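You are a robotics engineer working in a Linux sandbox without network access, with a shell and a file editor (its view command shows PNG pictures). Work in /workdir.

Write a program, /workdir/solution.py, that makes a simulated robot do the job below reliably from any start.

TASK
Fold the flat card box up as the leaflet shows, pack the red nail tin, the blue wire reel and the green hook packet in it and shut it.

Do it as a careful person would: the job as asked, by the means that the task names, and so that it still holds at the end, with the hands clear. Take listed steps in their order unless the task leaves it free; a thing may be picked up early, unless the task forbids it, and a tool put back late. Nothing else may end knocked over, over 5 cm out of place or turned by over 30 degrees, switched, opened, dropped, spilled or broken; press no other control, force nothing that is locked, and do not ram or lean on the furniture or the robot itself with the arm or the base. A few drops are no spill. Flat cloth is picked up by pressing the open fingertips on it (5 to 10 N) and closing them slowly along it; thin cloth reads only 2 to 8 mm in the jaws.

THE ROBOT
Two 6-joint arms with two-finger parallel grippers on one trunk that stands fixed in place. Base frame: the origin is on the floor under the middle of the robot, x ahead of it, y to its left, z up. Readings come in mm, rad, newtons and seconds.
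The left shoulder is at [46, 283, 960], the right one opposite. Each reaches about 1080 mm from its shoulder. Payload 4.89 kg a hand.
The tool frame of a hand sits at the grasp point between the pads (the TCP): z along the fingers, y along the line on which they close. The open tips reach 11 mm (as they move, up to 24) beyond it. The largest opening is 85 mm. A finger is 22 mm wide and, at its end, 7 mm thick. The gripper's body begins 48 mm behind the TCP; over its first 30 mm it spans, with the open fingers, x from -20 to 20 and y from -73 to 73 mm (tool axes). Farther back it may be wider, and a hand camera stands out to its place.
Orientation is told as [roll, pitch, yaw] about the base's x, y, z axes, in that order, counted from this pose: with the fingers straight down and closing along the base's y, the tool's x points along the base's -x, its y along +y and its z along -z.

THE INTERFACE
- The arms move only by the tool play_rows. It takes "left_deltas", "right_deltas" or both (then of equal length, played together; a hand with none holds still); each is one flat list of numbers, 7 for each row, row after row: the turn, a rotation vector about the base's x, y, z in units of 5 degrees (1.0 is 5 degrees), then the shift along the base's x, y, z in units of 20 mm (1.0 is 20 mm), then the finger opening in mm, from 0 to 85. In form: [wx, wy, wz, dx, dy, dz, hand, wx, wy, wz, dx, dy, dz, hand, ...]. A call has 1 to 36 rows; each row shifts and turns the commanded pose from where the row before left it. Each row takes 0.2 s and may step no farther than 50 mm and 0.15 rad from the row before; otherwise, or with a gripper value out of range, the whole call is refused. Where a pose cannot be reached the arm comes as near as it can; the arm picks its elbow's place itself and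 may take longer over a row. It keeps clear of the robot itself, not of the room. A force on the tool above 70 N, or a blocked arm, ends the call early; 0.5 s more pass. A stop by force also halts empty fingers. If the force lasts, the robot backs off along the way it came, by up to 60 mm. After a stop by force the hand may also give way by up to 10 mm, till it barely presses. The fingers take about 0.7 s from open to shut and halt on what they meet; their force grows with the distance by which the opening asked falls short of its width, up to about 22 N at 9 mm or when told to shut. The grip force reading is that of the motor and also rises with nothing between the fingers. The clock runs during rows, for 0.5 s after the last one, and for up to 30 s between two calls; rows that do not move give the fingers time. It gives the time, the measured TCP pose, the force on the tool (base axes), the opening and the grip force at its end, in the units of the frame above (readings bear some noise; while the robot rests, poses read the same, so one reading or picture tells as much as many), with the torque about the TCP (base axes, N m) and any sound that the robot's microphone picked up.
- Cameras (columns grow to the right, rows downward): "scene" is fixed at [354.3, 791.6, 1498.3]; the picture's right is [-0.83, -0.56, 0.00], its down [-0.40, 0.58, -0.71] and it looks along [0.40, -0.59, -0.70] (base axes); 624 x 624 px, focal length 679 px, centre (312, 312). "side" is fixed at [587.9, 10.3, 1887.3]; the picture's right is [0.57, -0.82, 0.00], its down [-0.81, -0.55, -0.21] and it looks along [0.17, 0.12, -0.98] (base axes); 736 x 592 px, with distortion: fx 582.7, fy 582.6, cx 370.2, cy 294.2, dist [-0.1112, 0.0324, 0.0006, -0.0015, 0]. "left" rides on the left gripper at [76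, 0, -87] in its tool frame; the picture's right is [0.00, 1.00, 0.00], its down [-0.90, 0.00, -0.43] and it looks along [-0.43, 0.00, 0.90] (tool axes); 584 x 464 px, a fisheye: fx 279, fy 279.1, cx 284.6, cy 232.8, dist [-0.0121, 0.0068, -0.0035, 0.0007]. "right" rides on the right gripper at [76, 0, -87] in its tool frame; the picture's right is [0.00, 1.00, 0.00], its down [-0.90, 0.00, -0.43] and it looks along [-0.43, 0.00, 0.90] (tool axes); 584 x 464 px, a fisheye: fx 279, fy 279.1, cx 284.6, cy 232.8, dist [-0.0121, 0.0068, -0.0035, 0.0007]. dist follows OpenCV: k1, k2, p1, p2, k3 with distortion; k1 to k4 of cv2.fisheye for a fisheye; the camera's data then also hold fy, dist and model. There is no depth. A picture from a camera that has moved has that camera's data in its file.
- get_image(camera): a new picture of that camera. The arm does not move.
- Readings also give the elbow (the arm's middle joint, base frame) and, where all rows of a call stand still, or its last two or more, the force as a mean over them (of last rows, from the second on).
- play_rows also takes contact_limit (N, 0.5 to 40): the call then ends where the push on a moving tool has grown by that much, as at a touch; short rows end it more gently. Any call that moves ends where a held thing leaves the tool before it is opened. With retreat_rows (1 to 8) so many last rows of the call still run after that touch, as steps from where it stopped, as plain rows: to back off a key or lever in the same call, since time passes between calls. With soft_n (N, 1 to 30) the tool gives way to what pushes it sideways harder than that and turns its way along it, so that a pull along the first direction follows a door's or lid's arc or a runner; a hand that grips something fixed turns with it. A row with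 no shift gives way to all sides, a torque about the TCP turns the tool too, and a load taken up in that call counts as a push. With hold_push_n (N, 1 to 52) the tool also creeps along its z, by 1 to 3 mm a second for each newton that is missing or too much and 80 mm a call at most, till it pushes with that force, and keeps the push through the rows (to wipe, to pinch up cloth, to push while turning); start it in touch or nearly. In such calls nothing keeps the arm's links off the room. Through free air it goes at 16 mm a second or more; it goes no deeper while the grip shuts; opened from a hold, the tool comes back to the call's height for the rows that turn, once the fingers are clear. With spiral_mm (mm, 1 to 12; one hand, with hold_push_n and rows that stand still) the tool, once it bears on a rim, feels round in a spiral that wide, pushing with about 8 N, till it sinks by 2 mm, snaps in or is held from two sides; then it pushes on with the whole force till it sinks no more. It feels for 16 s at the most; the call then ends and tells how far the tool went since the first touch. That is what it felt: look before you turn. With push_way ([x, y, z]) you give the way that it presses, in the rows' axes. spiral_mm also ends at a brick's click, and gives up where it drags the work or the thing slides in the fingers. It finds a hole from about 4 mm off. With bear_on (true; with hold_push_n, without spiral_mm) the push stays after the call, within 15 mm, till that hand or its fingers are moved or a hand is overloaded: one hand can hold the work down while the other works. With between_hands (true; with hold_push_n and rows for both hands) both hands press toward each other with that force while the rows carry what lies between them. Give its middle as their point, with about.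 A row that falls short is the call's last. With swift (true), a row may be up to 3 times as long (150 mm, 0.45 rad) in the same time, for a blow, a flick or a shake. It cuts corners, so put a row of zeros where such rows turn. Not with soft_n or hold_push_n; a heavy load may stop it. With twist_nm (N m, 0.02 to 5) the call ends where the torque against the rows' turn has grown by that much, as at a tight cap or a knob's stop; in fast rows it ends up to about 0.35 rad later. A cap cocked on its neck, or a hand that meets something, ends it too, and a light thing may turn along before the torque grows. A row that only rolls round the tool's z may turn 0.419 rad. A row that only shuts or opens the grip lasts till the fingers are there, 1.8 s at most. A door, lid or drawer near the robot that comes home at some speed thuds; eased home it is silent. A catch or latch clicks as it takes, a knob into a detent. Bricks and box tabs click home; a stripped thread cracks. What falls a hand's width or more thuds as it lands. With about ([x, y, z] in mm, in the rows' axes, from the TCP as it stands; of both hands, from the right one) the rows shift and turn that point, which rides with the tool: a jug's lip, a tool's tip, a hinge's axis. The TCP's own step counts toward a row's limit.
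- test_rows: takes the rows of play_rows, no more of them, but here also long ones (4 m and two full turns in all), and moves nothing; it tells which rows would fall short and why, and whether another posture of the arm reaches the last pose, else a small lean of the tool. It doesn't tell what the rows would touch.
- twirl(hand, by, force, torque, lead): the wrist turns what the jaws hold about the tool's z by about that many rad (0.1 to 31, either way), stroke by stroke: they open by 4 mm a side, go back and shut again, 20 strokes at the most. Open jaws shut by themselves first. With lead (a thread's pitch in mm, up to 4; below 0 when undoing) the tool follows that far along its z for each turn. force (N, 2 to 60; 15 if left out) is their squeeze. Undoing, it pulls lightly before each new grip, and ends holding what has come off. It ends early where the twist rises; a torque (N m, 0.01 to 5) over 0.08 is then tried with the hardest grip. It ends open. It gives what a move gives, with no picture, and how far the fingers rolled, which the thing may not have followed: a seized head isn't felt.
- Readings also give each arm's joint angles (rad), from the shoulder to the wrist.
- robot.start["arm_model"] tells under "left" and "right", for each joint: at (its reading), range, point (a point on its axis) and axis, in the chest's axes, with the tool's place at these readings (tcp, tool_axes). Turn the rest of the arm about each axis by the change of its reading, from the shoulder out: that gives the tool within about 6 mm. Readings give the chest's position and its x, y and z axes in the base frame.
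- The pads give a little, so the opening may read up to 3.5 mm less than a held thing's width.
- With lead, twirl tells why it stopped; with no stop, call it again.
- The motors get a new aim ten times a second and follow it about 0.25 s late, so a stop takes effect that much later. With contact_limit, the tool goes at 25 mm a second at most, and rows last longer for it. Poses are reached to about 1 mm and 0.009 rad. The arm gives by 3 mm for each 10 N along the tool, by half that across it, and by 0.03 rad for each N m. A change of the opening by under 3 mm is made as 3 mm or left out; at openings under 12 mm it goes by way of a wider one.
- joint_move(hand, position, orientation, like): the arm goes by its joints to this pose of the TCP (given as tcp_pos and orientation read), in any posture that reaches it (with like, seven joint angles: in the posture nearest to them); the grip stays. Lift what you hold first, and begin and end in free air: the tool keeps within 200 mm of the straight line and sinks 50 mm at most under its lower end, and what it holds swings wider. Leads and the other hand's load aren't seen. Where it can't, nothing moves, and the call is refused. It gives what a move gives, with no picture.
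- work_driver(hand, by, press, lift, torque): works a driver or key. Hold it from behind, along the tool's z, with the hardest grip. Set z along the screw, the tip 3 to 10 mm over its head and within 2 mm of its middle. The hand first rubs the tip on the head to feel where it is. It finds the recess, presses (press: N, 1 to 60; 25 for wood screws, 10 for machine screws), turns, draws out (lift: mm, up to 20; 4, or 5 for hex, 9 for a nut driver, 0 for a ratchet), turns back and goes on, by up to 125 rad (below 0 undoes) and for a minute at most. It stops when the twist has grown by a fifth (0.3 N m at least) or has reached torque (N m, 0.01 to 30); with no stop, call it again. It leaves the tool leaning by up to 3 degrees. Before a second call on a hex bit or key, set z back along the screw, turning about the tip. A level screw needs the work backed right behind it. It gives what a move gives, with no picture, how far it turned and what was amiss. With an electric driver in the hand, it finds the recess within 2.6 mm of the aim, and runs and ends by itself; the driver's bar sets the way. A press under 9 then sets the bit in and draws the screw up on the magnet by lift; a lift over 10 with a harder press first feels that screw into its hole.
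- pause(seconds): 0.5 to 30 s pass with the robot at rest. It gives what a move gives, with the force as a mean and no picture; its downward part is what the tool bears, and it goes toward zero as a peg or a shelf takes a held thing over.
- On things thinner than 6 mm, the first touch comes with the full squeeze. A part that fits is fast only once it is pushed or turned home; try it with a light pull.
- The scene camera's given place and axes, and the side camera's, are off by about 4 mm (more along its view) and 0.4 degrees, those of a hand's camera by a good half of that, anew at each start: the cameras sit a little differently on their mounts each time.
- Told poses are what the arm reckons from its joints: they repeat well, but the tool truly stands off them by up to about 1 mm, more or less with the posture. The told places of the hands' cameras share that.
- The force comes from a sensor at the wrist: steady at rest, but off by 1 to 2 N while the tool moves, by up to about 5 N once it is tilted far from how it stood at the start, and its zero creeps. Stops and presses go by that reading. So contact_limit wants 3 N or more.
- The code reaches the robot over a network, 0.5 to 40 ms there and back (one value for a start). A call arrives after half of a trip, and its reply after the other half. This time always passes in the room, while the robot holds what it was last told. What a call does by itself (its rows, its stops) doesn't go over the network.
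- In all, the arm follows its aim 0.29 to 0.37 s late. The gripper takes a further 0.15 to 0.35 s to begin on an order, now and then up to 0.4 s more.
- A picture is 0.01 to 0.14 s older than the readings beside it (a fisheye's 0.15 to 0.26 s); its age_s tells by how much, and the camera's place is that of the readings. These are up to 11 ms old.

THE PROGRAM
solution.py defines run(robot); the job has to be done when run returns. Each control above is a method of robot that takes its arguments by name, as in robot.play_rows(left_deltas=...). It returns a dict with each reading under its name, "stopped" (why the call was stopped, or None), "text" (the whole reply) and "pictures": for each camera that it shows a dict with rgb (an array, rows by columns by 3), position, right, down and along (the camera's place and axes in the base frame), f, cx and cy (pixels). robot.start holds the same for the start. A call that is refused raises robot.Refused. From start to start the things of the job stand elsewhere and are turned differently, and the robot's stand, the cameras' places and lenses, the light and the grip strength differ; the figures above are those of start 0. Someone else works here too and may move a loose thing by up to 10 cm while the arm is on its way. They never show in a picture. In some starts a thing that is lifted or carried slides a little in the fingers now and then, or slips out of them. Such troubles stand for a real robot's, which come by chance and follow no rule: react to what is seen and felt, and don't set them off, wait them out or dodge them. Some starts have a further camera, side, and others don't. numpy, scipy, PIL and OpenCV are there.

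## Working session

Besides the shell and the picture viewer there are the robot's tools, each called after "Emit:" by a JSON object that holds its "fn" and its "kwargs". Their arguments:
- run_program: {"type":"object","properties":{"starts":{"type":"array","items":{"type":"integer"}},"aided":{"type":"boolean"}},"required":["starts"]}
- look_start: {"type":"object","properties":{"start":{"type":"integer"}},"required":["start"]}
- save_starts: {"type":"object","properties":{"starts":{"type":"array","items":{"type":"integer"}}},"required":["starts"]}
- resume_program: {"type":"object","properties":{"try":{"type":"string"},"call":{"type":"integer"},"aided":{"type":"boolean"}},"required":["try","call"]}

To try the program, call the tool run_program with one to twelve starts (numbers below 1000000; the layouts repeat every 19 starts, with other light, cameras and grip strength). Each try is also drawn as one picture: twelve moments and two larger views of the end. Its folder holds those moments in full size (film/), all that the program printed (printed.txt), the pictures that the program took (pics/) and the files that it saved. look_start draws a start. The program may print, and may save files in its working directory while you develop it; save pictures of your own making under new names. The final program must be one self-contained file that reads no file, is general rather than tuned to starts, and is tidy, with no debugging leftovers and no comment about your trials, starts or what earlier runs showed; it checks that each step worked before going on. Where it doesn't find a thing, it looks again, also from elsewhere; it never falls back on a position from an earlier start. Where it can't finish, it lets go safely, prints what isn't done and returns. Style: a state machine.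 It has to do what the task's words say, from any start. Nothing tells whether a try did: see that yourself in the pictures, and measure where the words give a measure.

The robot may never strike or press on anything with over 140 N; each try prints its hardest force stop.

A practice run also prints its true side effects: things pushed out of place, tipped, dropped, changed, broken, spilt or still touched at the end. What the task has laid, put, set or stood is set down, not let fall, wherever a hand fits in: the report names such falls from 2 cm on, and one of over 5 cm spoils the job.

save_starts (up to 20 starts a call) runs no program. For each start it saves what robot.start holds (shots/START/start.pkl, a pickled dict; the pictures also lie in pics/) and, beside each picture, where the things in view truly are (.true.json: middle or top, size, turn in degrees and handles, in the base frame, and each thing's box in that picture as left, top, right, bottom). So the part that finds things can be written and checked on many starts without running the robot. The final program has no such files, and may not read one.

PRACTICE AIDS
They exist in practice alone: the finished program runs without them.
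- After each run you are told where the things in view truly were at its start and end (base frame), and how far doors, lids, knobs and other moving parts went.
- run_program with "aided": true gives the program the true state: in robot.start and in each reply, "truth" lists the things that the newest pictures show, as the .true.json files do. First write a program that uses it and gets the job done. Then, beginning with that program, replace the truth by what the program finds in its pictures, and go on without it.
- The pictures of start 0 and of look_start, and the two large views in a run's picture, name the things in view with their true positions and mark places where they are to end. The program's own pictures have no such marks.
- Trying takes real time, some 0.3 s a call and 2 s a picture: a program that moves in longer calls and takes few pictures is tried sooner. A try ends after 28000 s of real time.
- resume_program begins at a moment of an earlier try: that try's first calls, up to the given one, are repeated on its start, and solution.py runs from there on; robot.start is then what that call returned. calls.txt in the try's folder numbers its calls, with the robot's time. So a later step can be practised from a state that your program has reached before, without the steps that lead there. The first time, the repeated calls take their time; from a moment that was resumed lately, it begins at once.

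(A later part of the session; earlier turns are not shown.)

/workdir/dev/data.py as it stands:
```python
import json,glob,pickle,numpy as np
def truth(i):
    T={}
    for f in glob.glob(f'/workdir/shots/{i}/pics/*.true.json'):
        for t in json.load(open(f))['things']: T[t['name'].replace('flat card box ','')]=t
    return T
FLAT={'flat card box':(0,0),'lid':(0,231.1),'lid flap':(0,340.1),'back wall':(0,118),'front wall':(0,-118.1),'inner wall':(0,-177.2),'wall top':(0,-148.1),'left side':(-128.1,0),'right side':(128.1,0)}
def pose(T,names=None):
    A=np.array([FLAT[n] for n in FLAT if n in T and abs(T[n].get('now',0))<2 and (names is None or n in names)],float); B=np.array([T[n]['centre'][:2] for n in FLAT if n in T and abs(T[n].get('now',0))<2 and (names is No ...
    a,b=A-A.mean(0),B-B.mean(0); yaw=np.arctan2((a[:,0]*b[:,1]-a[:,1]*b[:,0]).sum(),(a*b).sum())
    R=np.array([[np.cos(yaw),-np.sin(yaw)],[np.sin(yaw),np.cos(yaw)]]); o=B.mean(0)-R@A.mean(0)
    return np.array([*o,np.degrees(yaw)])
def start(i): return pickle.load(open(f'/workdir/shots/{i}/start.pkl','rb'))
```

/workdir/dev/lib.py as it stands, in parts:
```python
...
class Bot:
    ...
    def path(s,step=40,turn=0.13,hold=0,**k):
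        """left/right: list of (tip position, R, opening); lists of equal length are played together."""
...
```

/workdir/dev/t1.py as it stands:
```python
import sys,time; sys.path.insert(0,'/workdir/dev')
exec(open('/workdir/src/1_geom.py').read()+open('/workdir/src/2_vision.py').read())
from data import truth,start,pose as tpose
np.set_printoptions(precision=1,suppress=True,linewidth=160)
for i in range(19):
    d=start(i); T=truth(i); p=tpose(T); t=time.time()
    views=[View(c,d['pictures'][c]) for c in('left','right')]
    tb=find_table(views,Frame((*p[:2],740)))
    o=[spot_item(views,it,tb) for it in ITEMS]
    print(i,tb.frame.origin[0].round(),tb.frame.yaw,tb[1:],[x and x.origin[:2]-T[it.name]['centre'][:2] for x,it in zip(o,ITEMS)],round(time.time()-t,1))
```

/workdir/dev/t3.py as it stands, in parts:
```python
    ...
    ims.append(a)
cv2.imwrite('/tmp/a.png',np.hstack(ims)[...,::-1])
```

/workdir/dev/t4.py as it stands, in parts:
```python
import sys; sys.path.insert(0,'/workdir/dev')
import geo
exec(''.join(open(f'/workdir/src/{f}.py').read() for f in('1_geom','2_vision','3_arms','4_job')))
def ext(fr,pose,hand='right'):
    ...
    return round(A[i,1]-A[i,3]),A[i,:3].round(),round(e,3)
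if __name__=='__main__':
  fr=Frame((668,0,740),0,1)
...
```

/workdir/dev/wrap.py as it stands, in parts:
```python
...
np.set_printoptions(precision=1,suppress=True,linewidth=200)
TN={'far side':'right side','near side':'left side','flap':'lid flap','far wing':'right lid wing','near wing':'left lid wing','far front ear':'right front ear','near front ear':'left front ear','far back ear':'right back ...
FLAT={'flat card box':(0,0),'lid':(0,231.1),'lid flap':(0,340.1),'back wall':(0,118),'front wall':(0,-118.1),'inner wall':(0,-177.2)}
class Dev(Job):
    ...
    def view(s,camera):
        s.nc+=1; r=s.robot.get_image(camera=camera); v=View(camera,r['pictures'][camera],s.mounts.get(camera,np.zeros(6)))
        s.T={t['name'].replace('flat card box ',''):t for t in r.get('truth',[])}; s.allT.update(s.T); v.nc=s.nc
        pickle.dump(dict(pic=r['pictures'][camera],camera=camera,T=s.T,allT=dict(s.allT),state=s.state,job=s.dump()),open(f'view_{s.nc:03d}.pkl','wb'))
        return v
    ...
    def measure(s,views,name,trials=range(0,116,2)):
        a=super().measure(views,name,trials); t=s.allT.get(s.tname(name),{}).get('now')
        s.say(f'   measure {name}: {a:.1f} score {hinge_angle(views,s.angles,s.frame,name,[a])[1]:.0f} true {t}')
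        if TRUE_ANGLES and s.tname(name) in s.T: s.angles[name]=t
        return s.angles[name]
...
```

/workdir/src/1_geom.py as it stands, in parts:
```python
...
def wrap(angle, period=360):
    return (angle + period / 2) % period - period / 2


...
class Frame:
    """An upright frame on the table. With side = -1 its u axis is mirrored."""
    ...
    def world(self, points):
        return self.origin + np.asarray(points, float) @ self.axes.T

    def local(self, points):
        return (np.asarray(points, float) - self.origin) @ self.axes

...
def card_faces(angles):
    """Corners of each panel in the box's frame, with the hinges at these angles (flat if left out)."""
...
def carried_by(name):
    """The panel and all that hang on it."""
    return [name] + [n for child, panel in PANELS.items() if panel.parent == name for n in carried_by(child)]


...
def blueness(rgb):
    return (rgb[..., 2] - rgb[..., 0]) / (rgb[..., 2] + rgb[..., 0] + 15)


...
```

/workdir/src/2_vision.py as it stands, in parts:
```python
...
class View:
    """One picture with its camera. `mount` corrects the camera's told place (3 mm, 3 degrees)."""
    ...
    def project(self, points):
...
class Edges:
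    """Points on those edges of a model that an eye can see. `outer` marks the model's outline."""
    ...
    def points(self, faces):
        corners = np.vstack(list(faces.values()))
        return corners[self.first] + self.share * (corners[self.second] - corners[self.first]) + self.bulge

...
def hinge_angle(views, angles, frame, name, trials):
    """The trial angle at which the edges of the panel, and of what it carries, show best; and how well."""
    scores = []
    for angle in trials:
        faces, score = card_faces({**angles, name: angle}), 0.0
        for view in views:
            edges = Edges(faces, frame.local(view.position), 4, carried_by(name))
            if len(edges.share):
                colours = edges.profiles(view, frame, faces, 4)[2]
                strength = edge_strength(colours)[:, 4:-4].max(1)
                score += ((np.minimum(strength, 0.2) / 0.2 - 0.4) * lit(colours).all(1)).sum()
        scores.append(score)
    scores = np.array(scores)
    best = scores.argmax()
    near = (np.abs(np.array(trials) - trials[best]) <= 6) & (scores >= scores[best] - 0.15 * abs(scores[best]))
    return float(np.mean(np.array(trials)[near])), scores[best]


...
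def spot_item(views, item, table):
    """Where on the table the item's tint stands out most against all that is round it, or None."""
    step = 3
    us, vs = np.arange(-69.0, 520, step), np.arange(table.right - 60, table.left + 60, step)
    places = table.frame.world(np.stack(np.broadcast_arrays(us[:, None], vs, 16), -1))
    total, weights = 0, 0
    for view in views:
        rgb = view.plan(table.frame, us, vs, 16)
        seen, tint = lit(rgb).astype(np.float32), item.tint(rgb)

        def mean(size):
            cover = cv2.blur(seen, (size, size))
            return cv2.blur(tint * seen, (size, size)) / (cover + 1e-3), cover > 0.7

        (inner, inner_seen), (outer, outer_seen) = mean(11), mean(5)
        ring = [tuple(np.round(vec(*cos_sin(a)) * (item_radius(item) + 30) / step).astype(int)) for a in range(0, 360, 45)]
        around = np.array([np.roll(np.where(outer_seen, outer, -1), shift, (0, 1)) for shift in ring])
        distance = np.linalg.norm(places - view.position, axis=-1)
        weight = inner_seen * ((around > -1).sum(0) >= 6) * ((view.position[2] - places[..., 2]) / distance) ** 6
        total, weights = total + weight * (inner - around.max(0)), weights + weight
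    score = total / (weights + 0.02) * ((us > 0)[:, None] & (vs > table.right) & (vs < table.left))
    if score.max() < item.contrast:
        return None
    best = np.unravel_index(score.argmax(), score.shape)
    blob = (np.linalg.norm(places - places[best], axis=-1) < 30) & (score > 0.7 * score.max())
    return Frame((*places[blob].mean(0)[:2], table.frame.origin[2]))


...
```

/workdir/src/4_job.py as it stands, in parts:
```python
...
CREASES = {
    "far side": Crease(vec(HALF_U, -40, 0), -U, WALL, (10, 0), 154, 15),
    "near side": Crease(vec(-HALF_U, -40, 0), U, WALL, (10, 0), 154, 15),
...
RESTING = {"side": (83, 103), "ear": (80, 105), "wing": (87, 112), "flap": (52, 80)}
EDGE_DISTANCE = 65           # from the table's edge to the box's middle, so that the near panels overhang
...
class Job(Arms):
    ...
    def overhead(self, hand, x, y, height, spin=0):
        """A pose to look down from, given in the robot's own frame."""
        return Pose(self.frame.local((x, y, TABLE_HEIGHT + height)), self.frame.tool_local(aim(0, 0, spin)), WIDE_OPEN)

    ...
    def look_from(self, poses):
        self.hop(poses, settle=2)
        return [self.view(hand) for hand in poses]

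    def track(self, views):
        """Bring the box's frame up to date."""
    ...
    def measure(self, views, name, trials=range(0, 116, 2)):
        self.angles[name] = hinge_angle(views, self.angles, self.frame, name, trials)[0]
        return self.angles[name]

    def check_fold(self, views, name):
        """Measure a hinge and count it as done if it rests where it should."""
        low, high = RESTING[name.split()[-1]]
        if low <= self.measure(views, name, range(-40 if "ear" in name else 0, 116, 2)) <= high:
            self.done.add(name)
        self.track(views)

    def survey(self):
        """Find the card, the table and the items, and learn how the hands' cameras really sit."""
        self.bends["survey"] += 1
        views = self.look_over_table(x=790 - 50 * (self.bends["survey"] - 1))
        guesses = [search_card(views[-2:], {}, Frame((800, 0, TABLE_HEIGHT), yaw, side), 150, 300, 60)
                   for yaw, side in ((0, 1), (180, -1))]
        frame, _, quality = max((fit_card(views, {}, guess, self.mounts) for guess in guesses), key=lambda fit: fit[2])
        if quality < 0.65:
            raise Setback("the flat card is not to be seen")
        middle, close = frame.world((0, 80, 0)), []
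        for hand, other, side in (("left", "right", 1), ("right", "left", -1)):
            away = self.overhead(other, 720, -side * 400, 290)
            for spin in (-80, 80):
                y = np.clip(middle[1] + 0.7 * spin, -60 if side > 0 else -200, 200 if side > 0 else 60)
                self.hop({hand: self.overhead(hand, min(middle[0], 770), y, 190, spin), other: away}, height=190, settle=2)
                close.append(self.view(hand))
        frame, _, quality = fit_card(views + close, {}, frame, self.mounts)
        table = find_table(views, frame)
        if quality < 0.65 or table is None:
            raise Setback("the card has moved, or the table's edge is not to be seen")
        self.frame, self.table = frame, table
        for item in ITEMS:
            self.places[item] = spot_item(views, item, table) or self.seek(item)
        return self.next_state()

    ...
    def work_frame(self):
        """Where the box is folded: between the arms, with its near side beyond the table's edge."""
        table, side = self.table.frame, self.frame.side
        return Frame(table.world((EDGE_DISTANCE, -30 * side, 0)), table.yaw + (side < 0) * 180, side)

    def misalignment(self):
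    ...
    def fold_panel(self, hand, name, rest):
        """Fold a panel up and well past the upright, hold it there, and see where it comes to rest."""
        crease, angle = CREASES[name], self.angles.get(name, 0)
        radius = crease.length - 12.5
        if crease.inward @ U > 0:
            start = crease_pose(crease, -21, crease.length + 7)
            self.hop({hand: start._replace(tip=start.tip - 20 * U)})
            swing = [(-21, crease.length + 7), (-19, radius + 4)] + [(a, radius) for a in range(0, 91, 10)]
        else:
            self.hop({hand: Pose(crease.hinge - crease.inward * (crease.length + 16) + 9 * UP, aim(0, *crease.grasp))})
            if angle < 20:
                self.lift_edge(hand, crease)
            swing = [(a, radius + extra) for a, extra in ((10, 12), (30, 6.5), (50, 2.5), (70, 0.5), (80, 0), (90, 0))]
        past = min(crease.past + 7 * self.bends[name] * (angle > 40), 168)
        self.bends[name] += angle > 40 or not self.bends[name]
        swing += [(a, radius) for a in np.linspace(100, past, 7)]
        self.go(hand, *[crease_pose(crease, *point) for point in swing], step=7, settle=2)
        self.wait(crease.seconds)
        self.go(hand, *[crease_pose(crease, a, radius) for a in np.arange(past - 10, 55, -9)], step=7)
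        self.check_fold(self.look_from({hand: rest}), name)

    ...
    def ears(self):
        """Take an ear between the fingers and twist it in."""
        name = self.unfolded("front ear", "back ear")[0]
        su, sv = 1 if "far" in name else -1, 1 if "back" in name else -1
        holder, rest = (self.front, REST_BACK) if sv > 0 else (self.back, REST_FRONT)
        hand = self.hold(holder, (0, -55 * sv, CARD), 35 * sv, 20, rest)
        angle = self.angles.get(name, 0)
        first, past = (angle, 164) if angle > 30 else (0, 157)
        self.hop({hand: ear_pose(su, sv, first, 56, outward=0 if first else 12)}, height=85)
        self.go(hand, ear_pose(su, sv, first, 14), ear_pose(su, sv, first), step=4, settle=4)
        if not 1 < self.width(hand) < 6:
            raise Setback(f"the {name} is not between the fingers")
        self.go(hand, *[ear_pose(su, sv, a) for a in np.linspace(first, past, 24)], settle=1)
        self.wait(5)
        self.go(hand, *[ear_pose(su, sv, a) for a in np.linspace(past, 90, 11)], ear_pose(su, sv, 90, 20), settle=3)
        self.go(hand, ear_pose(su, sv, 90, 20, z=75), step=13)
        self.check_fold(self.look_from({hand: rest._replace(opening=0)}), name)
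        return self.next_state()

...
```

```bash
cd /workdir; python3 - <<'EOF'
p='src/4_job.py'; s=open(p).read()
s=s.replace('''        """A pose to look down from, given in the robot's own frame."""
        return Pose(''','''        """A pose to look down from, given in the robot's own frame and kept off the wall on its right."""
        y = max(y, self.table.right + 60 if self.table else -370)
        return Pose(''')
s=s.replace('''        """Where the box is folded: between the arms, with its near side beyond the table's edge."""
        table, side = self.table.frame, self.frame.side
        return Frame(table.world((EDGE_DISTANCE, -30 * side, 0)), table.yaw + (side < 0) * 180, side)
''','''        """Where the box is folded: between the arms, clear of the wall, with its near side beyond the table's edge."""
        table, side = self.table.frame, self.frame.side
        v = max(-30 * side, self.table.right + (470 if side > 0 else 550))
        return Frame(table.world((EDGE_DISTANCE, v, 0)), table.yaw + (side < 0) * 180, side)
''')
open(p,'w').write(s)
p='src/2_vision.py'; s=open(p).read()
s=s.replace('''        total, weights = total + weight * (inner - around.max(0)), weights + weight
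''','''        bare = inner_seen & (us > 0)[:, None] & (blueness(rgb) > 0)
        ground = np.maximum(around.max(0), np.median(tint[bare]) if bare.any() else -1)
        total, weights = total + weight * (inner - ground), weights + weight
''')
open(p,'w').write(s)
EOF
python3 dev/t1.py; ./D "HALT=True"
```

```text
0 652.0 0.0 (np.float64(-447.0), np.float64(720.0)) [array([-1.2,  2.5]), array([  2.9, -12.5]), array([-6.6, -4.8])] 1.0
1 607.0 0.5 (np.float64(-558.0), np.float64(627.0)) [array([ 5.3, -1. ]), array([12.7, -4.8]), array([-11.7,  -2.2])] 0.9
2 605.0 0.0 (np.float64(-516.0), np.float64(681.0)) [array([2.1, 1.1]), array([ 3.4, -1.6]), array([-6.3, -3.2])] 0.8
3 606.0 0.0 (np.float64(-621.0), np.float64(573.0)) [array([ 2.6, -0.7]), array([3. , 0.5]), None] 0.8
4 605.0 0.0 (np.float64(-516.0), np.float64(672.0)) [array([-0.3, -2.6]), array([-2.9, -2.5]), array([  9.2, -11.9])] 0.8
5 653.0 0.5 (np.float64(-609.0), np.float64(579.0)) [array([0.6, 2.5]), array([ 3.7, -1.1]), array([-12.8,  -4.5])] 0.9
6 647.0 0.0 (np.float64(-519.0), np.float64(678.0)) [array([-4. , -5.8]), array([ 2.2, -5.3]), array([-3.6,  1.8])] 0.8
7 654.0 0.5 (np.float64(-561.0), np.float64(624.0)) [array([7. , 2.2]), array([2.2, 1.5]), array([-7.8, -7.7])] 1.0
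8 602.0 0.5 (np.float64(-561.0), np.float64(624.0)) [array([ 3.7, -5. ]), array([-3.5, -1.9]), array([-13.4,   9.2])] 1.0
9 603.0 -0.5 (np.float64(-510.0), np.float64(681.0)) [array([-4.4,  3.8]), array([-0.8, -2.5]), array([-9.7, -0.7])] 0.9
10 603.0 0.0 (np.float64(-555.0), np.float64(624.0)) [array([-2.4,  1.9]), array([-2.8,  0.1]), None] 1.0
11 652.0 -0.5 (np.float64(-510.0), np.float64(678.0)) [array([1.9, 4.1]), array([10.1, -0.4]), array([-3.9,  7.1])] 1.0
12 650.0 0.0 (np.float64(-663.0), np.float64(531.0)) [array([-1. , -0.9]), array([-1.5, -2. ]), None] 0.9
13 601.0 0.0 (np.float64(-516.0), np.float64(681.0)) [array([-0.6, -1. ]), array([5.7, 0.1]), array([-8.3, -6.9])] 1.1
14 648.0 -0.5 (np.float64(-519.0), np.float64(675.0)) [array([-6. , -5.1]), array([-4.3, -5.6]), array([-10. , -10.3])] 0.8
15 604.0 0.0 (np.float64(-657.0), np.float64(525.0)) [array([-2.2,  4.4]), array([7.5, 5.5]), array([ -1.7, -12.9])] 0.8
16 604.0 0.5 (np.float64(-432.0), np.float64(729.0)) [array([11.5,  0.5]), array([ 2.5, -0.5]), array([ 2.2, -6.1])] 0.8
17 600.0 0.0 (np.float64(-513.0), np.float64(678.0)) [array([-0.8,  1.3]), array([-1.5, -0.6]), array([-8.8, 20.8])] 0.9
18 605.0 0.0 (np.float64(-510.0), np.float64(681.0)) [array([-1.8, -0.9]), array([-1.2,  0.1]), array([-11.2,  -2.1])] 0.8
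```

Emit:
{"fn": "run_program", "kwargs": {"starts": [5], "aided": true}}

```text
start 5: the program ran to its end; ended at 324 s after 95 calls; force stops 0; side effects: none; picture: runs/030_start5/film.png
truly, at the start (base frame, mm): flat card box middle [793.0, -33.0, 741.0], turned -2.0 degrees; red nail tin middle [762.0, -495.0, 751.0], turned -174.0 degrees; flat card box inside top [793.0, -31.0, 743.0], turned -2.0 degrees; blue wire reel middle [742.0, -347.0, 751.0], turned -79.0 degrees; green hook packet middle [732.0, 471.0, 751.0], turned -25.0 degrees; flat card box left front ear middle [660.0, -145.0, 741.0], turned to -0.0 degrees (shut 90.0, open 0.0); flat card box inner wall middle [786.0, -210.0, 741.0], turned to -0.0 degrees (shut 90.0, open 0.0); flat card box left lid wing middle [685.0, 207.0, 741.0], turned to 0.0 degrees (shut 90.0, open 0.0); flat card box left back ear middle [670.0, 90.0, 741.0], turned to 0.0 degrees (shut 90.0, open 0.0); flat card box wall top middle [787.0, -181.0, 741.0], turned to -0.0 degrees (shut 90.0, open 0.0); flat card box front wall middle [788.0, -151.0, 741.0], turned to -0.0 degrees (shut 90.0, open 0.0); flat card box lid middle [802.0, 198.0, 741.0], turned to 0.0 degrees (shut 90.0, open 0.0); flat card box left side middle [665.0, -28.0, 741.0], turned to -0.0 degrees (shut 90.0, open 0.0); flat card box back wall middle [798.0, 85.0, 741.0], turned to -0.0 degrees (shut 90.0, open 0.0); flat card box lid flap middle [807.0, 307.0, 741.0], turned to 0.0 degrees (shut 90.0, open 0.0); flat card box right front ear middle [916.0, -155.0, 741.0], turned to -0.0 degrees (shut 90.0, open 0.0)
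truly, at the end (base frame, mm): flat card box middle [724.0, -30.0, 741.0], turned 0.0 degrees; red nail tin middle [762.0, -495.0, 751.0], turned -174.0 degrees; flat card box inside top [724.0, -28.0, 743.0], turned 0.0 degrees; blue wire reel middle [742.0, -347.0, 751.0], turned -79.0 degrees; green hook packet middle [732.0, 471.0, 751.0], turned -25.0 degrees; flat card box lid flap middle [726.0, 310.0, 742.0], turned to 0.1 degrees (shut 90.0, open 0.0); flat card box inner wall middle [723.0, -208.0, 742.0], turned to -0.0 degrees (shut 90.0, open 0.0); flat card box lid middle [725.0, 201.0, 742.0], turned to -0.0 degrees (shut 90.0, open 0.0); flat card box wall top middle [723.0, -178.0, 742.0], turned to -0.0 degrees (shut 90.0, open 0.0); flat card box left lid wing middle [608.0, 205.0, 742.0], turned to 0.1 degrees (shut 90.0, open 0.0); flat card box right lid wing middle [843.0, 204.0, 742.0], turned to 0.1 degrees (shut 90.0, open 0.0); flat card box front wall middle [723.0, -148.0, 742.0], turned to 0.0 degrees (shut 90.0, open 0.0); flat card box right front ear middle [843.0, -140.0, 770.0], turned to -44.8 degrees (shut 90.0, open 0.0); flat card box left front ear middle [595.0, -147.0, 742.0], turned to -0.0 degrees (shut 90.0, open 0.0); flat card box back wall middle [725.0, 88.0, 742.0], turned to 0.0 degrees (shut 90.0, open 0.0); flat card box right back ear middle [844.0, 78.0, 770.0], turned to -44.7 degrees (shut 90.0, open 0.0)
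truly, parts that move: flat card box left front ear turns from 90 (shut) to 0 (open) degrees: -0 at the start, -0 to -0 on the way, -0 at the end; flat card box inner wall turns from 90 (shut) to 0 (open) degrees: -0 at the start, -0 to -0 on the way, -0 at the end; flat card box left lid wing turns from 90 (shut) to 0 (open) degrees: 0 at the start, 0 to 0.1 on the way, 0.1 at the end; flat card box left back ear turns from 90 (shut) to 0 (open) degrees: 0 at the start, 0 to 0 on the way, 0 at the end; flat card box wall top turns from 90 (shut) to 0 (open) degrees: -0 at the start, -0 to -0 on the way, -0 at the end; flat card box front wall turns from 90 (shut) to 0 (open) degrees: -0 at the start, -0 to -0 on the way, 0 at the end; flat card box lid turns from 90 (shut) to 0 (open) degrees: 0 at the start, -0.1 to 0 on the way, -0 at the end; flat card box left side turns from 90 (shut) to 0 (open) degrees: -0 at the start, -0 to 0.1 on the way, 0 at the end
Giving up at: sides.
Not done: fold the far side, fold the near side, fold the far front ear, fold the far back ear, fold the near front ear, fold the near back ear, fold the front wall, fold the flap, fold the far wing, fold the near wing, pack the red nail tin, pack the blue wire reel, pack the green hook packet, shut the lid.
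```

```bash
cd /workdir; ./L; cat runs/030*/moves.txt | cut -c1-220 | head -70
```

```text
/workdir/runs/030_start5
[0] STATE survey t 0.0
[14]    survey [792.1 -33.3 738.9] -2.3 err -0.8 -0.4 0.01 table [656.1   0.  738.9] 0.0 (np.float64(-612.0), np.float64(579.0)) [array([0. , 1.4]), array([-4.4, -1.8]), array([ 8.8, -5.9])]
[14] STATE align t 28.0
[17]    track [792.1 -32.9 738.9] -2.3 q 0.93 err -0.9 0.1 0.06
[26]    track [734.2 -30.1 738.9] -0.7 q 0.96 err -0.5 -0.1 0.07
[26] STATE align t 50.5
[29]    track [734.1 -30.2 738.9] -0.7 q 0.96 err -0.5 -0.2 0.09
[38]    track [722.6 -29.5 738.9] -0.1 q 0.93 err -0.7 0.1 0.03
[38] STATE sides t 66.5
[44]    track [723.2 -29.7 738.9] -0.1 q 0.84 err -0.7 -0.2 0.11
[55]    measure far side: 114.0 score 22 true 93.8
[55]    track [723.2 -29.9 738.9] -0.0 q 0.79 err -1.1 0.3 0.12
[55] STATE sides t 120.1
[61]    measure far side: 114.0 score 25 true 95.7
[61]    track [723.6 -30.1 738.9] -0.1 q 0.78 err -1.0 0.3 0.10
[61] STATE sides t 151.9
[67]    measure far side: 114.0 score 25 true 96.3
[67]    track [723.4 -30.  738.9] -0.1 q 0.73 err -1.2 0.4 0.05
[67] STATE sides t 184.0
[73]    measure far side: 114.0 score 23 true 96.3
[73]    track [723.7 -30.4 738.9] -0.1 q 0.72 err -0.9 -0.1 0.04
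[73] STATE sides t 216.1
[79]    measure far side: 114.0 score 26 true 96.3
[79]    track [723.8 -30.3 738.9] -0.1 q 0.73 err -0.5 0.1 0.05
[79] STATE sides t 248.2
[85]    measure far side: 114.0 score 23 true 96.3
[85]    track [723.7 -30.1 738.9] -0.2 q 0.70 err -0.6 0.3 -0.03
[85] STATE sides t 280.5
[91]    measure far side: 114.0 score 19 true 96.3
[91]    track [723.  -30.  738.9] -0.1 q 0.71 err -1.2 0.4 0.17
[95] END t 323.7
[1] t=3.4 survey left tip [790.6 410.9 289.8] F [ 0.7 -0.2 -0.2] w 85.1 right tip [ 790.2 -370.1  289.8] F [ 0.2 -0.6 -0.5] w 85.1 
[4] t=6.3 survey left tip [790.5 180.3 289.7] F [ 0.2 -0.3 -0.6] w 85.1 right tip [ 790.6 -179.7  290. ] F [-0.3 -0.3 -0.3] w 85.1 
[7] t=12.5 survey left tip [770.   -7.6 189.5] F [ 0.2 -0.5  0.3] w 85.1 right tip [ 721.  -369.7  289.7] F [-0.2 -0.5 -0.5] w 85.1 
[9] t=18.4 survey left tip [770.3 105.  189.5] F [-0.  -0.5 -0.1] w 85.1 right tip [ 722.  -369.2  289.9] F [-0.3 -0.2 -0.4] w 85.1 
[11] t=22.1 survey left tip [719.8 401.5 289.4] F [ 0.3 -0.  -0.1] w 85.1 right tip [771.8  -8.  189.5] F [ 0.1 -0.1 -0.2] w 85.1 
[13] t=28.0 survey left tip [719.9 400.8 288.3] F [-0.1 -0.4  0.3] w 85.1 right tip [772.2  60.4 189.5] F [-0.5 -1.2 -0.8] w 85.1 
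[15] t=34.7 align left tip [ 34.2 265.7 173.7] F [ 0.7 -1.3 -0.5] w 0.0 right tip [  36.2 -214.2  174.3] F [ 0.1 -1.2  0.4] w 0.0 
[18] t=37.7 align left tip [ -0.8 246.   19.5] F [ 0.5 -0.7 -0.7] w 0.0 right tip [  2.  -24.8  19.2] F [-0.4 -0.8 -0.5] w 0.0 
[19] t=39.7 align right tip [  1.9 -25.1   5.9] F [ 0.  -1.1  0.7] w 0.0  the force on the tool changed by as muc
[20] t=41.8 align left tip [ -0.8 246.    5.8] F [ 1.1 -1.3  0.2] w 0.0 the force on the tool changed by as much
[21] t=42.9 align left tip [ -0.8 245.9   4.8] F [-1.8  0.9  8.1] w 0.0 right tip [  1.7 -25.    5.5] F [3.7 0.  6.7] w 0.0 
[22] t=46.2 align left tip [  2.6 245.6   5. ] F [4.2 0.9 6.9] w 0.0 right tip [  2.2 -25.1   5.7] F [ 3.9 -1.3  8.1] w 0.0 
[23] t=47.4 align left tip [ -0.  245.1  30. ] F [-0.1 -0.9 -1.6] w 0.0 right tip [ -0.8 -24.5  31.4] F [-0.7 -0.9 -1.1] w 0.0 
[24] t=50.5 align left tip [ 35.2 265.3 174.2] F [ 0.2 -1.2 -1.1] w 0.0 right tip [  35.  -214.3  175.8] F [-0.6 -1.   1.1] w 0.0 
[27] t=52.5 align left tip [ 35.5 265.5 174.4] F [ 0.7 -1.1 -0.7] w 0.0 right tip [  34.5 -214.4  175.1] F [-0.3 -0.9  0.8] w 0.0 
[30] t=55.5 align left tip [  0.7 244.8  19.6] F [-0.3 -0.2 -1.3] w 0.0 right tip [  0.3 -24.3  20.3] F [-0.3 -0.8 -0.9] w 0.0 
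[31] t=57.5 align right tip [  0.1 -24.9   6.1] F [-0.1 -0.7  1.6] w 0.0  the force on the tool changed by as muc
[32] t=59.6 align left tip [  0.4 244.9   5.8] F [ 0.8 -0.3  0.1] w 0.0 the force on the tool changed by as much
[33] t=60.7 align left tip [  0.6 245.    5. ] F [-1.3 -0.1  8.5] w 0.0 right tip [  0.  -25.    5.6] F [-2.  -1.2  8.9] w 0.0 
[34] t=62.1 align left tip [  2.2 245.5   5.3] F [ 4.2 -0.6  7.4] w 0.0 right tip [  1.7 -25.1   5.8] F [ 3.4 -2.1  7.6] w 0.0 
[35] t=63.4 align left tip [ -0.6 245.1  30.3] F [-0.1 -0.5 -1.6] w 0.0 right tip [ -0.2 -25.2  31.1] F [-0.3 -1.4 -0.6] w 0.0 
[36] t=66.5 align left tip [ 35.  265.3 174.8] F [ 0.2 -0.7 -1. ] w 0.0 right tip [  35.2 -214.8  175.3] F [-0.4 -1.1  0.6] w 0.0 
[39] t=68.0 sides right tip [  35.  -214.9  175.4] F [ 0.1 -0.5  0.4] w 0.0 
[40] t=71.5 sides left tip [-20.4 -40.   17.1] F [ 1.1 -3.4 -1.3] w 0.0 
[41] t=73.1 sides left tip [-20.  -39.8   5.9] F [ 2.1 -2.   0. ] w 0.0 the force on the tool changed by as much
[42] t=75.0 sides left tip [-19.9 -39.9   4.7] F [-7.2  0.7 28.2] w 0.0 
[43] t=77.5 sides right tip [  35.2 -215.   175.6] F [-0.5 -0.9  0.1] w 0.0 
[45] t=80.5 sides right tip [171.3 -39.7   9.2] F [-0.2 -0.7 -0.2] w 0.0 
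[46] t=82.5 sides right tip [171.7 -39.6   1.6] F [-0.2 -0.8  1.1] w 0.0  the force on the tool changed by as muc
[47] t=84.6 sides right tip [166.9 -39.7   1.9] F [-0.1 -0.9  0.1] w 0.0  the force on the tool changed by as muc
[48] t=88.1 sides right tip [160.1 -39.9  26.9] F [10.2 -0.6  0. ] w 0.0 
[49] t=90.7 sides right tip [139.5 -40.   48.3] F [ 8.2 -0.1  5.5] w 0.0 
[50] t=93.2 sides right tip [166.9 -39.9   1.7] F [ 0.  -1.3  0.6] w 0.0 
[51] t=98.7 sides right tip [ 80.7 -40.1  24.5] F [19.4  0.2 12.4] w 0.0 
[52] t=114.2 sides 
[53] t=117.1 sides right tip [128.6 -39.7  32.9] F [ 0.5 -0.7 -0.4] w 0.0 
[54] t=120.1 sides right tip [  31.6 -215.   170.1] F [-0.5 -1.1  0.3] w 0.0 
[56] t=123.5 sides right tip [167.1 -39.5   4.3] F [ 0.1 -0.6  0. ] w 0.0 
[57] t=130.2 sides right tip [ 75.5 -39.7  18. ] F [11.7 -0.5  9.3] w 0.0 
[58] t=145.7 sides 
[59] t=148.8 sides right tip [130.5 -39.9  31.1] F [-0.3 -1.5  0.3] w 0.0 
[60] t=151.9 sides right tip [  31.7 -214.6  169.6] F [-0.1 -1.3  0.4] w 0.0 
[62] t=155.3 sides right tip [167.7 -39.8   4. ] F [ 0.7 -0.6  0.2] w 0.0 
[63] t=161.9 sides right tip [ 76.2 -39.8  16.4] F [12.2 -1.2 15.5] w 0.0 
[64] t=177.4 sides 
[65] t=180.7 sides right tip [132.3 -39.8  30.4] F [ 0.4 -1.1  0.1] w 0.0 
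[66] t=184.0 sides right tip [  32.4 -214.8  169.9] F [-0.9 -1.2  0.1] w 0.0 
[68] t=187.4 sides right tip [168.8 -40.7   4.1] F [-0.3 -1.   0. ] w 0.0 
[69] t=194.1 sides right tip [ 76.6 -40.4  16.4] F [11.9 -0.8 15.7] w 0.0 
[70] t=209.6 sides 
[71] t=212.8 sides right tip [133.  -40.5  30.9] F [-0.2 -0.7  0.5] w 0.0 
[72] t=216.1 sides right tip [  33.1 -215.1  169.7] F [-0.2 -1.3  0.3] w 0.0 
[74] t=219.5 sides right tip [169.6 -39.7   3.9] F [ 0.4 -0.9  0. ] w 0.0 
[75] t=226.2 sides right tip [ 77.4 -40.3  16.4] F [11.5 -1.4 16. ] w 0.0 
[76] t=241.7 sides 
[77] t=245.0 sides right tip [133.7 -40.4  30.5] F [ 0.  -0.6 -0.2] w 0.0 
[78] t=248.2 sides right tip [  34.2 -214.1  169.5] F [-0.2 -0.9  0.5] w 0.0 
[80] t=251.7 sides right tip [169.9 -39.5   3.8] F [-0.4 -0.8 -0.1] w 0.0 
[81] t=258.4 sides right tip [ 78.1 -39.7  16. ] F [11.7 -0.9 14.8] w 0.0 
[82] t=273.9 sides 
[83] t=277.2 sides right tip [134.6 -39.6  30. ] F [ 0.2 -1.   0.1] w 0.0 
[84] t=280.5 sides right tip [  34.6 -214.3  169.9] F [-0.2 -1.2  0.8] w 0.0 
[86] t=283.9 sides right tip [170.1 -39.2   3.7] F [ 0.1 -1.2  0.6] w 0.0 
[87] t=290.6 sides right tip [ 78.1 -40.1  16. ] F [12.1 -0.9 15.7] w 0.0 
[88] t=306.1 sides 
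[89] t=309.4 sides right tip [134.  -40.   30.7] F [ 0.1 -1.2  0. ] w 0.0 
[90] t=312.6 sides right tip [  34.7 -215.   169.6] F [-0.2 -0.8  0.7] w 0.0 
[92] t=314.8 sides left tip [-19.  -39.6  16.2] F [ 1.3 -2.5 -1.3] w 0.0 
[93] t=317.9 sides left tip [-18.5 -39.2 189.6] F [ 0.7 -3.  -1.7] w 0.0 
[94] t=319.9 sides right tip [  34.9 -215.3  191.1] F [ 0.2 -0.5  0. ] w 0.0 
```

View /workdir/runs/030_start5/film.png

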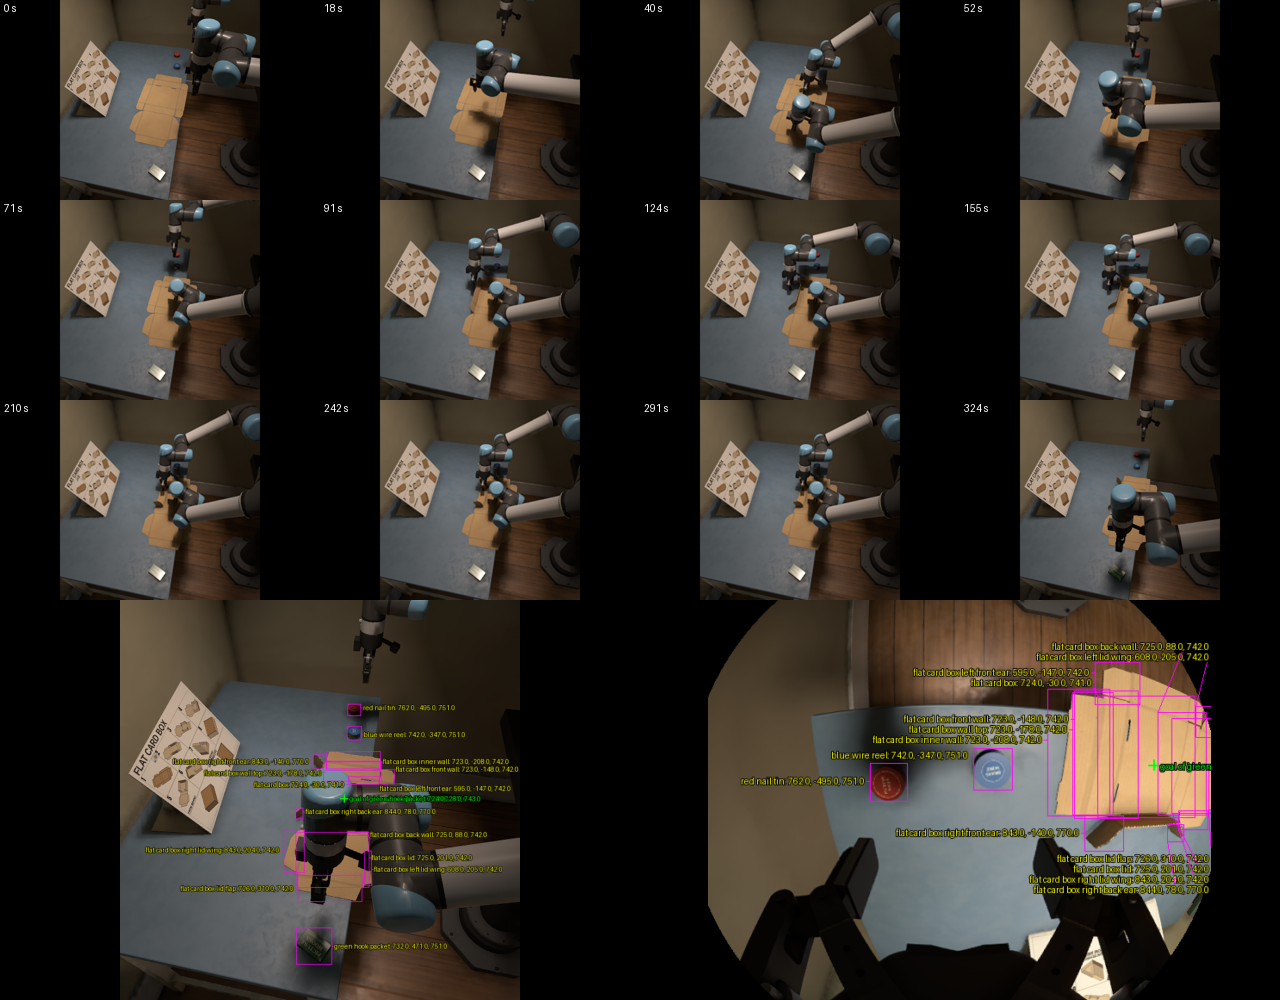

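```bash
cd /workdir; cat > dev/vw.py <<'EOF'
import sys,pickle,glob; sys.path.insert(0,'/workdir/dev')
exec(''.join(open(f'/workdir/src/{f}.py').read() for f in('1_geom','2_vision','3_arms','4_job')))
from PIL import Image
np.set_printoptions(precision=1,suppress=True,linewidth=200)
TN={'far side':'right side','near side':'left side','flap':'lid flap','far wing':'right lid wing','near wing':'left lid wing','far front ear':'right front ear','near front ear':'left front ear','far back ear':'right back ear','near back ear':'left back ear'}
def tname(n,side):
    n=TN.get(n,n)
    return n.replace('right','@').replace('left','right').replace('@','left') if side<0 else n
def load(run,n):
    d=pickle.load(open(glob.glob(f'/workdir/runs/{int(run):03d}*/view_{n:03d}.pkl')[0],'rb')); j=d['job']
    d['view']=View(d['camera'],d['pic'],j['mounts'].get(d['camera'],np.zeros(6))); d['frame']=Frame(*j['frame'])
    d['true']={n:d['allT'][tname(n,d['frame'].side)]['now'] for n in PANELS if 'now' in d['allT'].get(tname(n,d['frame'].side),{})}
    return d
def views_of(run): return sorted(int(f[-7:-4]) for f in glob.glob(f'/workdir/runs/{int(run):03d}*/view_*.pkl'))
def draw(d,angles=None,frame=None,S=2,dots=True,crop=True):
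    v=d['view']; frame=frame or d['frame']; faces=card_faces(d['true'] if angles is None else angles)
    im=cv2.resize(np.asarray(v.data['rgb']),None,fx=S,fy=S,interpolation=cv2.INTER_CUBIC)
    e=Edges(faces,frame.local(v.position),8); P=v.project(frame.world(e.points(faces)))
    for p,o in zip(P,e.outer):
        if dots and p[0]>0: cv2.circle(im,tuple(np.round((p+.5)*S-.5).astype(int)),1,(0,255,0) if o else (255,0,255),-1)
    return im
def sheet(ims,cols=2,out='/tmp/a.png'):
    h=max(i.shape[0] for i in ims); w=max(i.shape[1] for i in ims); R=(len(ims)+cols-1)//cols
    A=np.zeros((h*R,w*min(cols,len(ims)),3),np.uint8)
    for k,i in enumerate(ims): A[h*(k//cols):h*(k//cols)+i.shape[0],w*(k%cols):w*(k%cols)+i.shape[1]]=i
    Image.fromarray(A).save(out)
if __name__=='__main__':
    ims=[]
    for n in sys.argv[2:]:
        d=load(sys.argv[1],int(n)); print(n,d['camera'],d['state'],{k:v for k,v in d['true'].items() if abs(v)>1}); ims.append(draw(d,S=2 if len(sys.argv)<5 else 1.3))
    sheet(ims)
EOF
python3 dev/vw.py 30 55
```

```text
55 right sides {'far side': 93.8, 'far front ear': -36.8, 'far back ear': -36.8}
```

View /tmp/a.png

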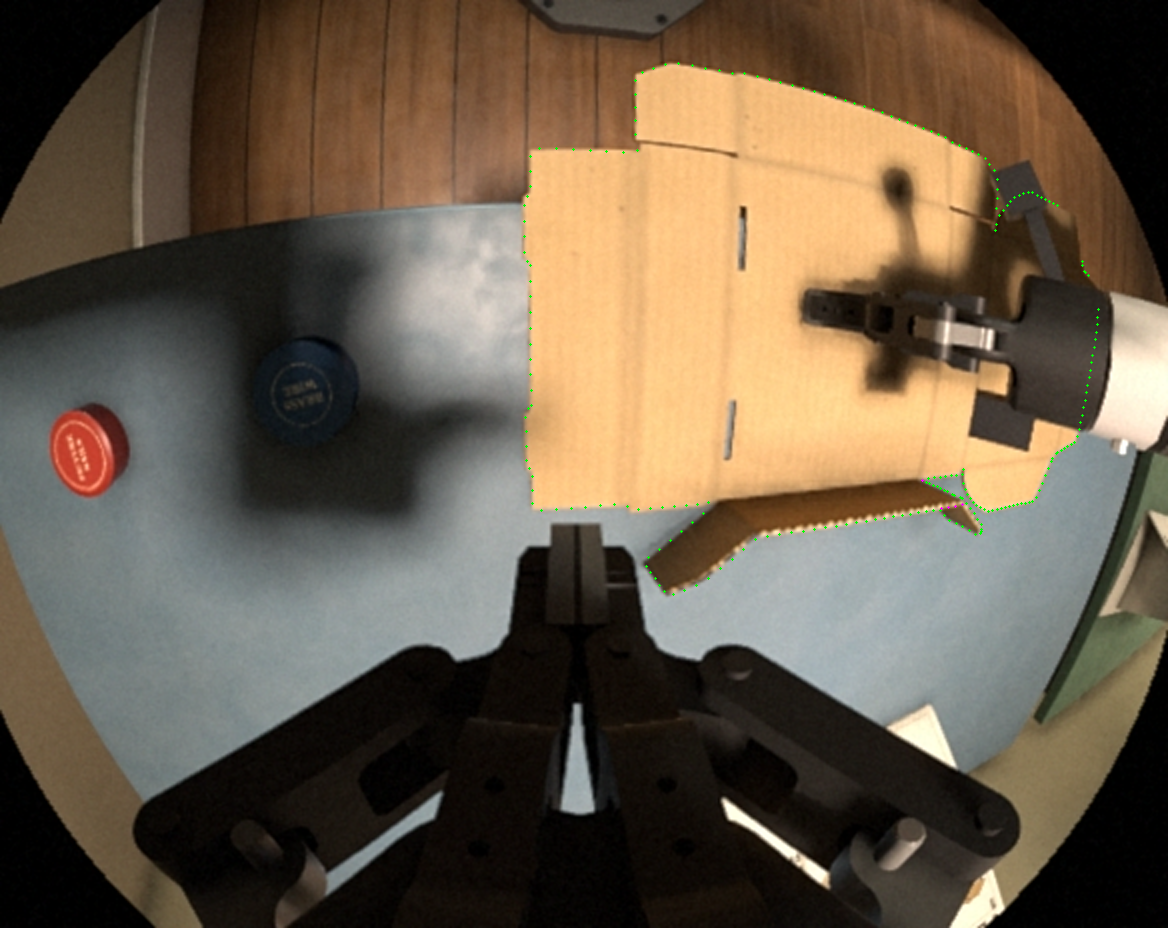

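```bash
cd /workdir; python3 - <<'EOF'
p='src/4_job.py'; s=open(p).read()
old=s[s.index('    def check_fold('):s.index('    def survey(')]
new='''    def check_fold(self, hand, rest, name):
        """Measure a hinge from several sides, and count it as done if it rests where it should."""
        views = [self.view(self.holder[0])]
        for offset in ((95, 0, 0), (-45, 0, 0)) + ((0, -130, 0),) * (name == "flap"):
            views += self.look_from({hand: rest._replace(tip=vec(*rest.tip) + offset)})
        for panel in carried_by(name):
            self.measure(views, panel, range(-60 if "ear" in panel else 0, 116, 2))
        low, high = RESTING[name.split()[-1]]
        if low <= self.angles[name] <= high:
            self.done.add(name)
        self.track(views[1:])

'''
s=s.replace(old,new)
s=s.replace("self.check_fold(self.look_from({hand: rest}), name)","self.check_fold(hand, rest, name)")
s=s.replace("self.check_fold(self.look_from({hand: rest._replace(opening=0)}), name)","self.check_fold(hand, rest, name)")
s=s.replace("(10, 0), 154, 15)","(10, 0), 151, 15)")
open(p,'w').write(s)
p='src/2_vision.py'; s=open(p).read()
s=s.replace("4, carried_by(name))","4, [name])")
open(p,'w').write(s)
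p='dev/wrap.py'; s=open(p).read()
s=s.replace("if TRUE_ANGLES and s.tname(name) in s.T:","if TRUE_ANGLES and t is not None:")
open(p,'w').write(s)
EOF
./D "HALT=True; TRUE_ANGLES=True; RESUME=('030',38)"; grep -n "" runs/030*/calls.txt | sed -n 36,42p | cut -c1-150
```

```text
36:36 66.5 s play_rows
37:37 66.5 s get_image
38:38 66.5 s get_image
39:39 68.0 s play_rows
40:40 71.5 s play_rows
41:41 73.1 s play_rows
42:42 75.0 s play_rows
```

Emit:
{"fn": "resume_program", "kwargs": {"try": "030_start5", "call": 38, "aided": true}}

```text
start 5: the program ran to its end; ended at 727 s after 267 calls; force stops 0; side effects: none; picture: runs/031_start5/film.png
truly, at the start (base frame, mm): flat card box middle [793.0, -33.0, 741.0], turned -2.0 degrees; red nail tin middle [762.0, -495.0, 751.0], turned -174.0 degrees; flat card box inside top [793.0, -31.0, 743.0], turned -2.0 degrees; blue wire reel middle [742.0, -347.0, 751.0], turned -79.0 degrees; green hook packet middle [732.0, 471.0, 751.0], turned -25.0 degrees; flat card box left front ear middle [660.0, -145.0, 741.0], turned to -0.0 degrees (shut 90.0, open 0.0); flat card box inner wall middle [786.0, -210.0, 741.0], turned to -0.0 degrees (shut 90.0, open 0.0); flat card box left lid wing middle [685.0, 207.0, 741.0], turned to 0.0 degrees (shut 90.0, open 0.0); flat card box left back ear middle [670.0, 90.0, 741.0], turned to 0.0 degrees (shut 90.0, open 0.0); flat card box wall top middle [787.0, -181.0, 741.0], turned to -0.0 degrees (shut 90.0, open 0.0); flat card box front wall middle [788.0, -151.0, 741.0], turned to -0.0 degrees (shut 90.0, open 0.0); flat card box lid middle [802.0, 198.0, 741.0], turned to 0.0 degrees (shut 90.0, open 0.0); flat card box left side middle [665.0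, -28.0, 741.0], turned to -0.0 degrees (shut 90.0, open 0.0); flat card box back wall middle [798.0, 85.0, 741.0], turned to -0.0 degrees (shut 90.0, open 0.0); flat card box lid flap middle [807.0, 307.0, 741.0], turned to 0.0 degrees (shut 90.0, open 0.0); flat card box right front ear middle [916.0, -155.0, 741.0], turned to -0.0 degrees (shut 90.0, open 0.0)
truly, at the end (base frame, mm): flat card box middle [782.0, -32.0, 741.0], turned 0.0 degrees; red nail tin middle [730.0, -41.0, 754.0], turned -173.0 degrees; flat card box inside top [782.0, -31.0, 743.0], turned 0.0 degrees; blue wire reel middle [834.0, -44.0, 754.0], turned -78.0 degrees; green hook packet middle [781.0, 10.0, 754.0], turned 0.0 degrees; flat card box wall top middle [782.0, -121.0, 795.0], turned to 85.6 degrees (shut 90.0, open 0.0); flat card box left front ear middle [710.0, -121.0, 768.0], turned to 89.6 degrees (shut 90.0, open 0.0); flat card box front wall middle [782.0, -124.0, 768.0], turned to 89.5 degrees (shut 90.0, open 0.0); flat card box inner wall middle [782.0, -117.0, 769.0], turned to 93.6 degrees (shut 90.0, open 0.0); flat card box lid flap middle [782.0, -113.0, 771.0], turned to 87.0 degrees (shut 90.0, open 0.0); flat card box right front ear middle [854.0, -121.0, 768.0], turned to 89.6 degrees (shut 90.0, open 0.0); flat card box left back ear middle [710.0, 56.0, 768.0], turned to 89.5 degrees (shut 90.0, open 0.0); flat card box back wall middle [783.0, 60.0, 768.0], turned to 87.7 degrees (shut 90.0, open 0.0); flat card box lid middle [782.0, -25.0, 794.0], turned to 92.8 degrees (shut 90.0, open 0.0); flat card box left side middle [681.0, -32.0, 768.0], turned to 89.5 degrees (shut 90.0, open 0.0); flat card box left lid wing middle [687.0, -29.0, 773.0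], turned to 95.6 degrees (shut 90.0, open 0.0)
truly, parts that move: flat card box left front ear turns from 90 (shut) to 0 (open) degrees: -0 at the start, -25.5 to 155.2 on the way, 89.6 at the end; flat card box inner wall turns from 90 (shut) to 0 (open) degrees: -0 at the start, -0 to 109.7 on the way, 93.6 at the end; flat card box left lid wing turns from 90 (shut) to 0 (open) degrees: 0 at the start, 0 to 160.4 on the way, 95.6 at the end; flat card box left back ear turns from 90 (shut) to 0 (open) degrees: 0 at the start, -25.5 to 155.5 on the way, 89.5 at the end; flat card box wall top turns from 90 (shut) to 0 (open) degrees: -0 at the start, -0 to 96.9 on the way, 85.6 at the end; flat card box front wall turns from 90 (shut) to 0 (open) degrees: -0 at the start, -0 to 90.5 on the way, 89.5 at the end; flat card box lid turns from 90 (shut) to 0 (open) degrees: 0 at the start, -0.7 to 92.8 on the way, 92.8 at the end; flat card box left side turns from 90 (shut) to 0 (open) degrees: -0 at the start, -0 to 145.4 on the way, 89.5 at the end
The box is folded, packed and shut.
```

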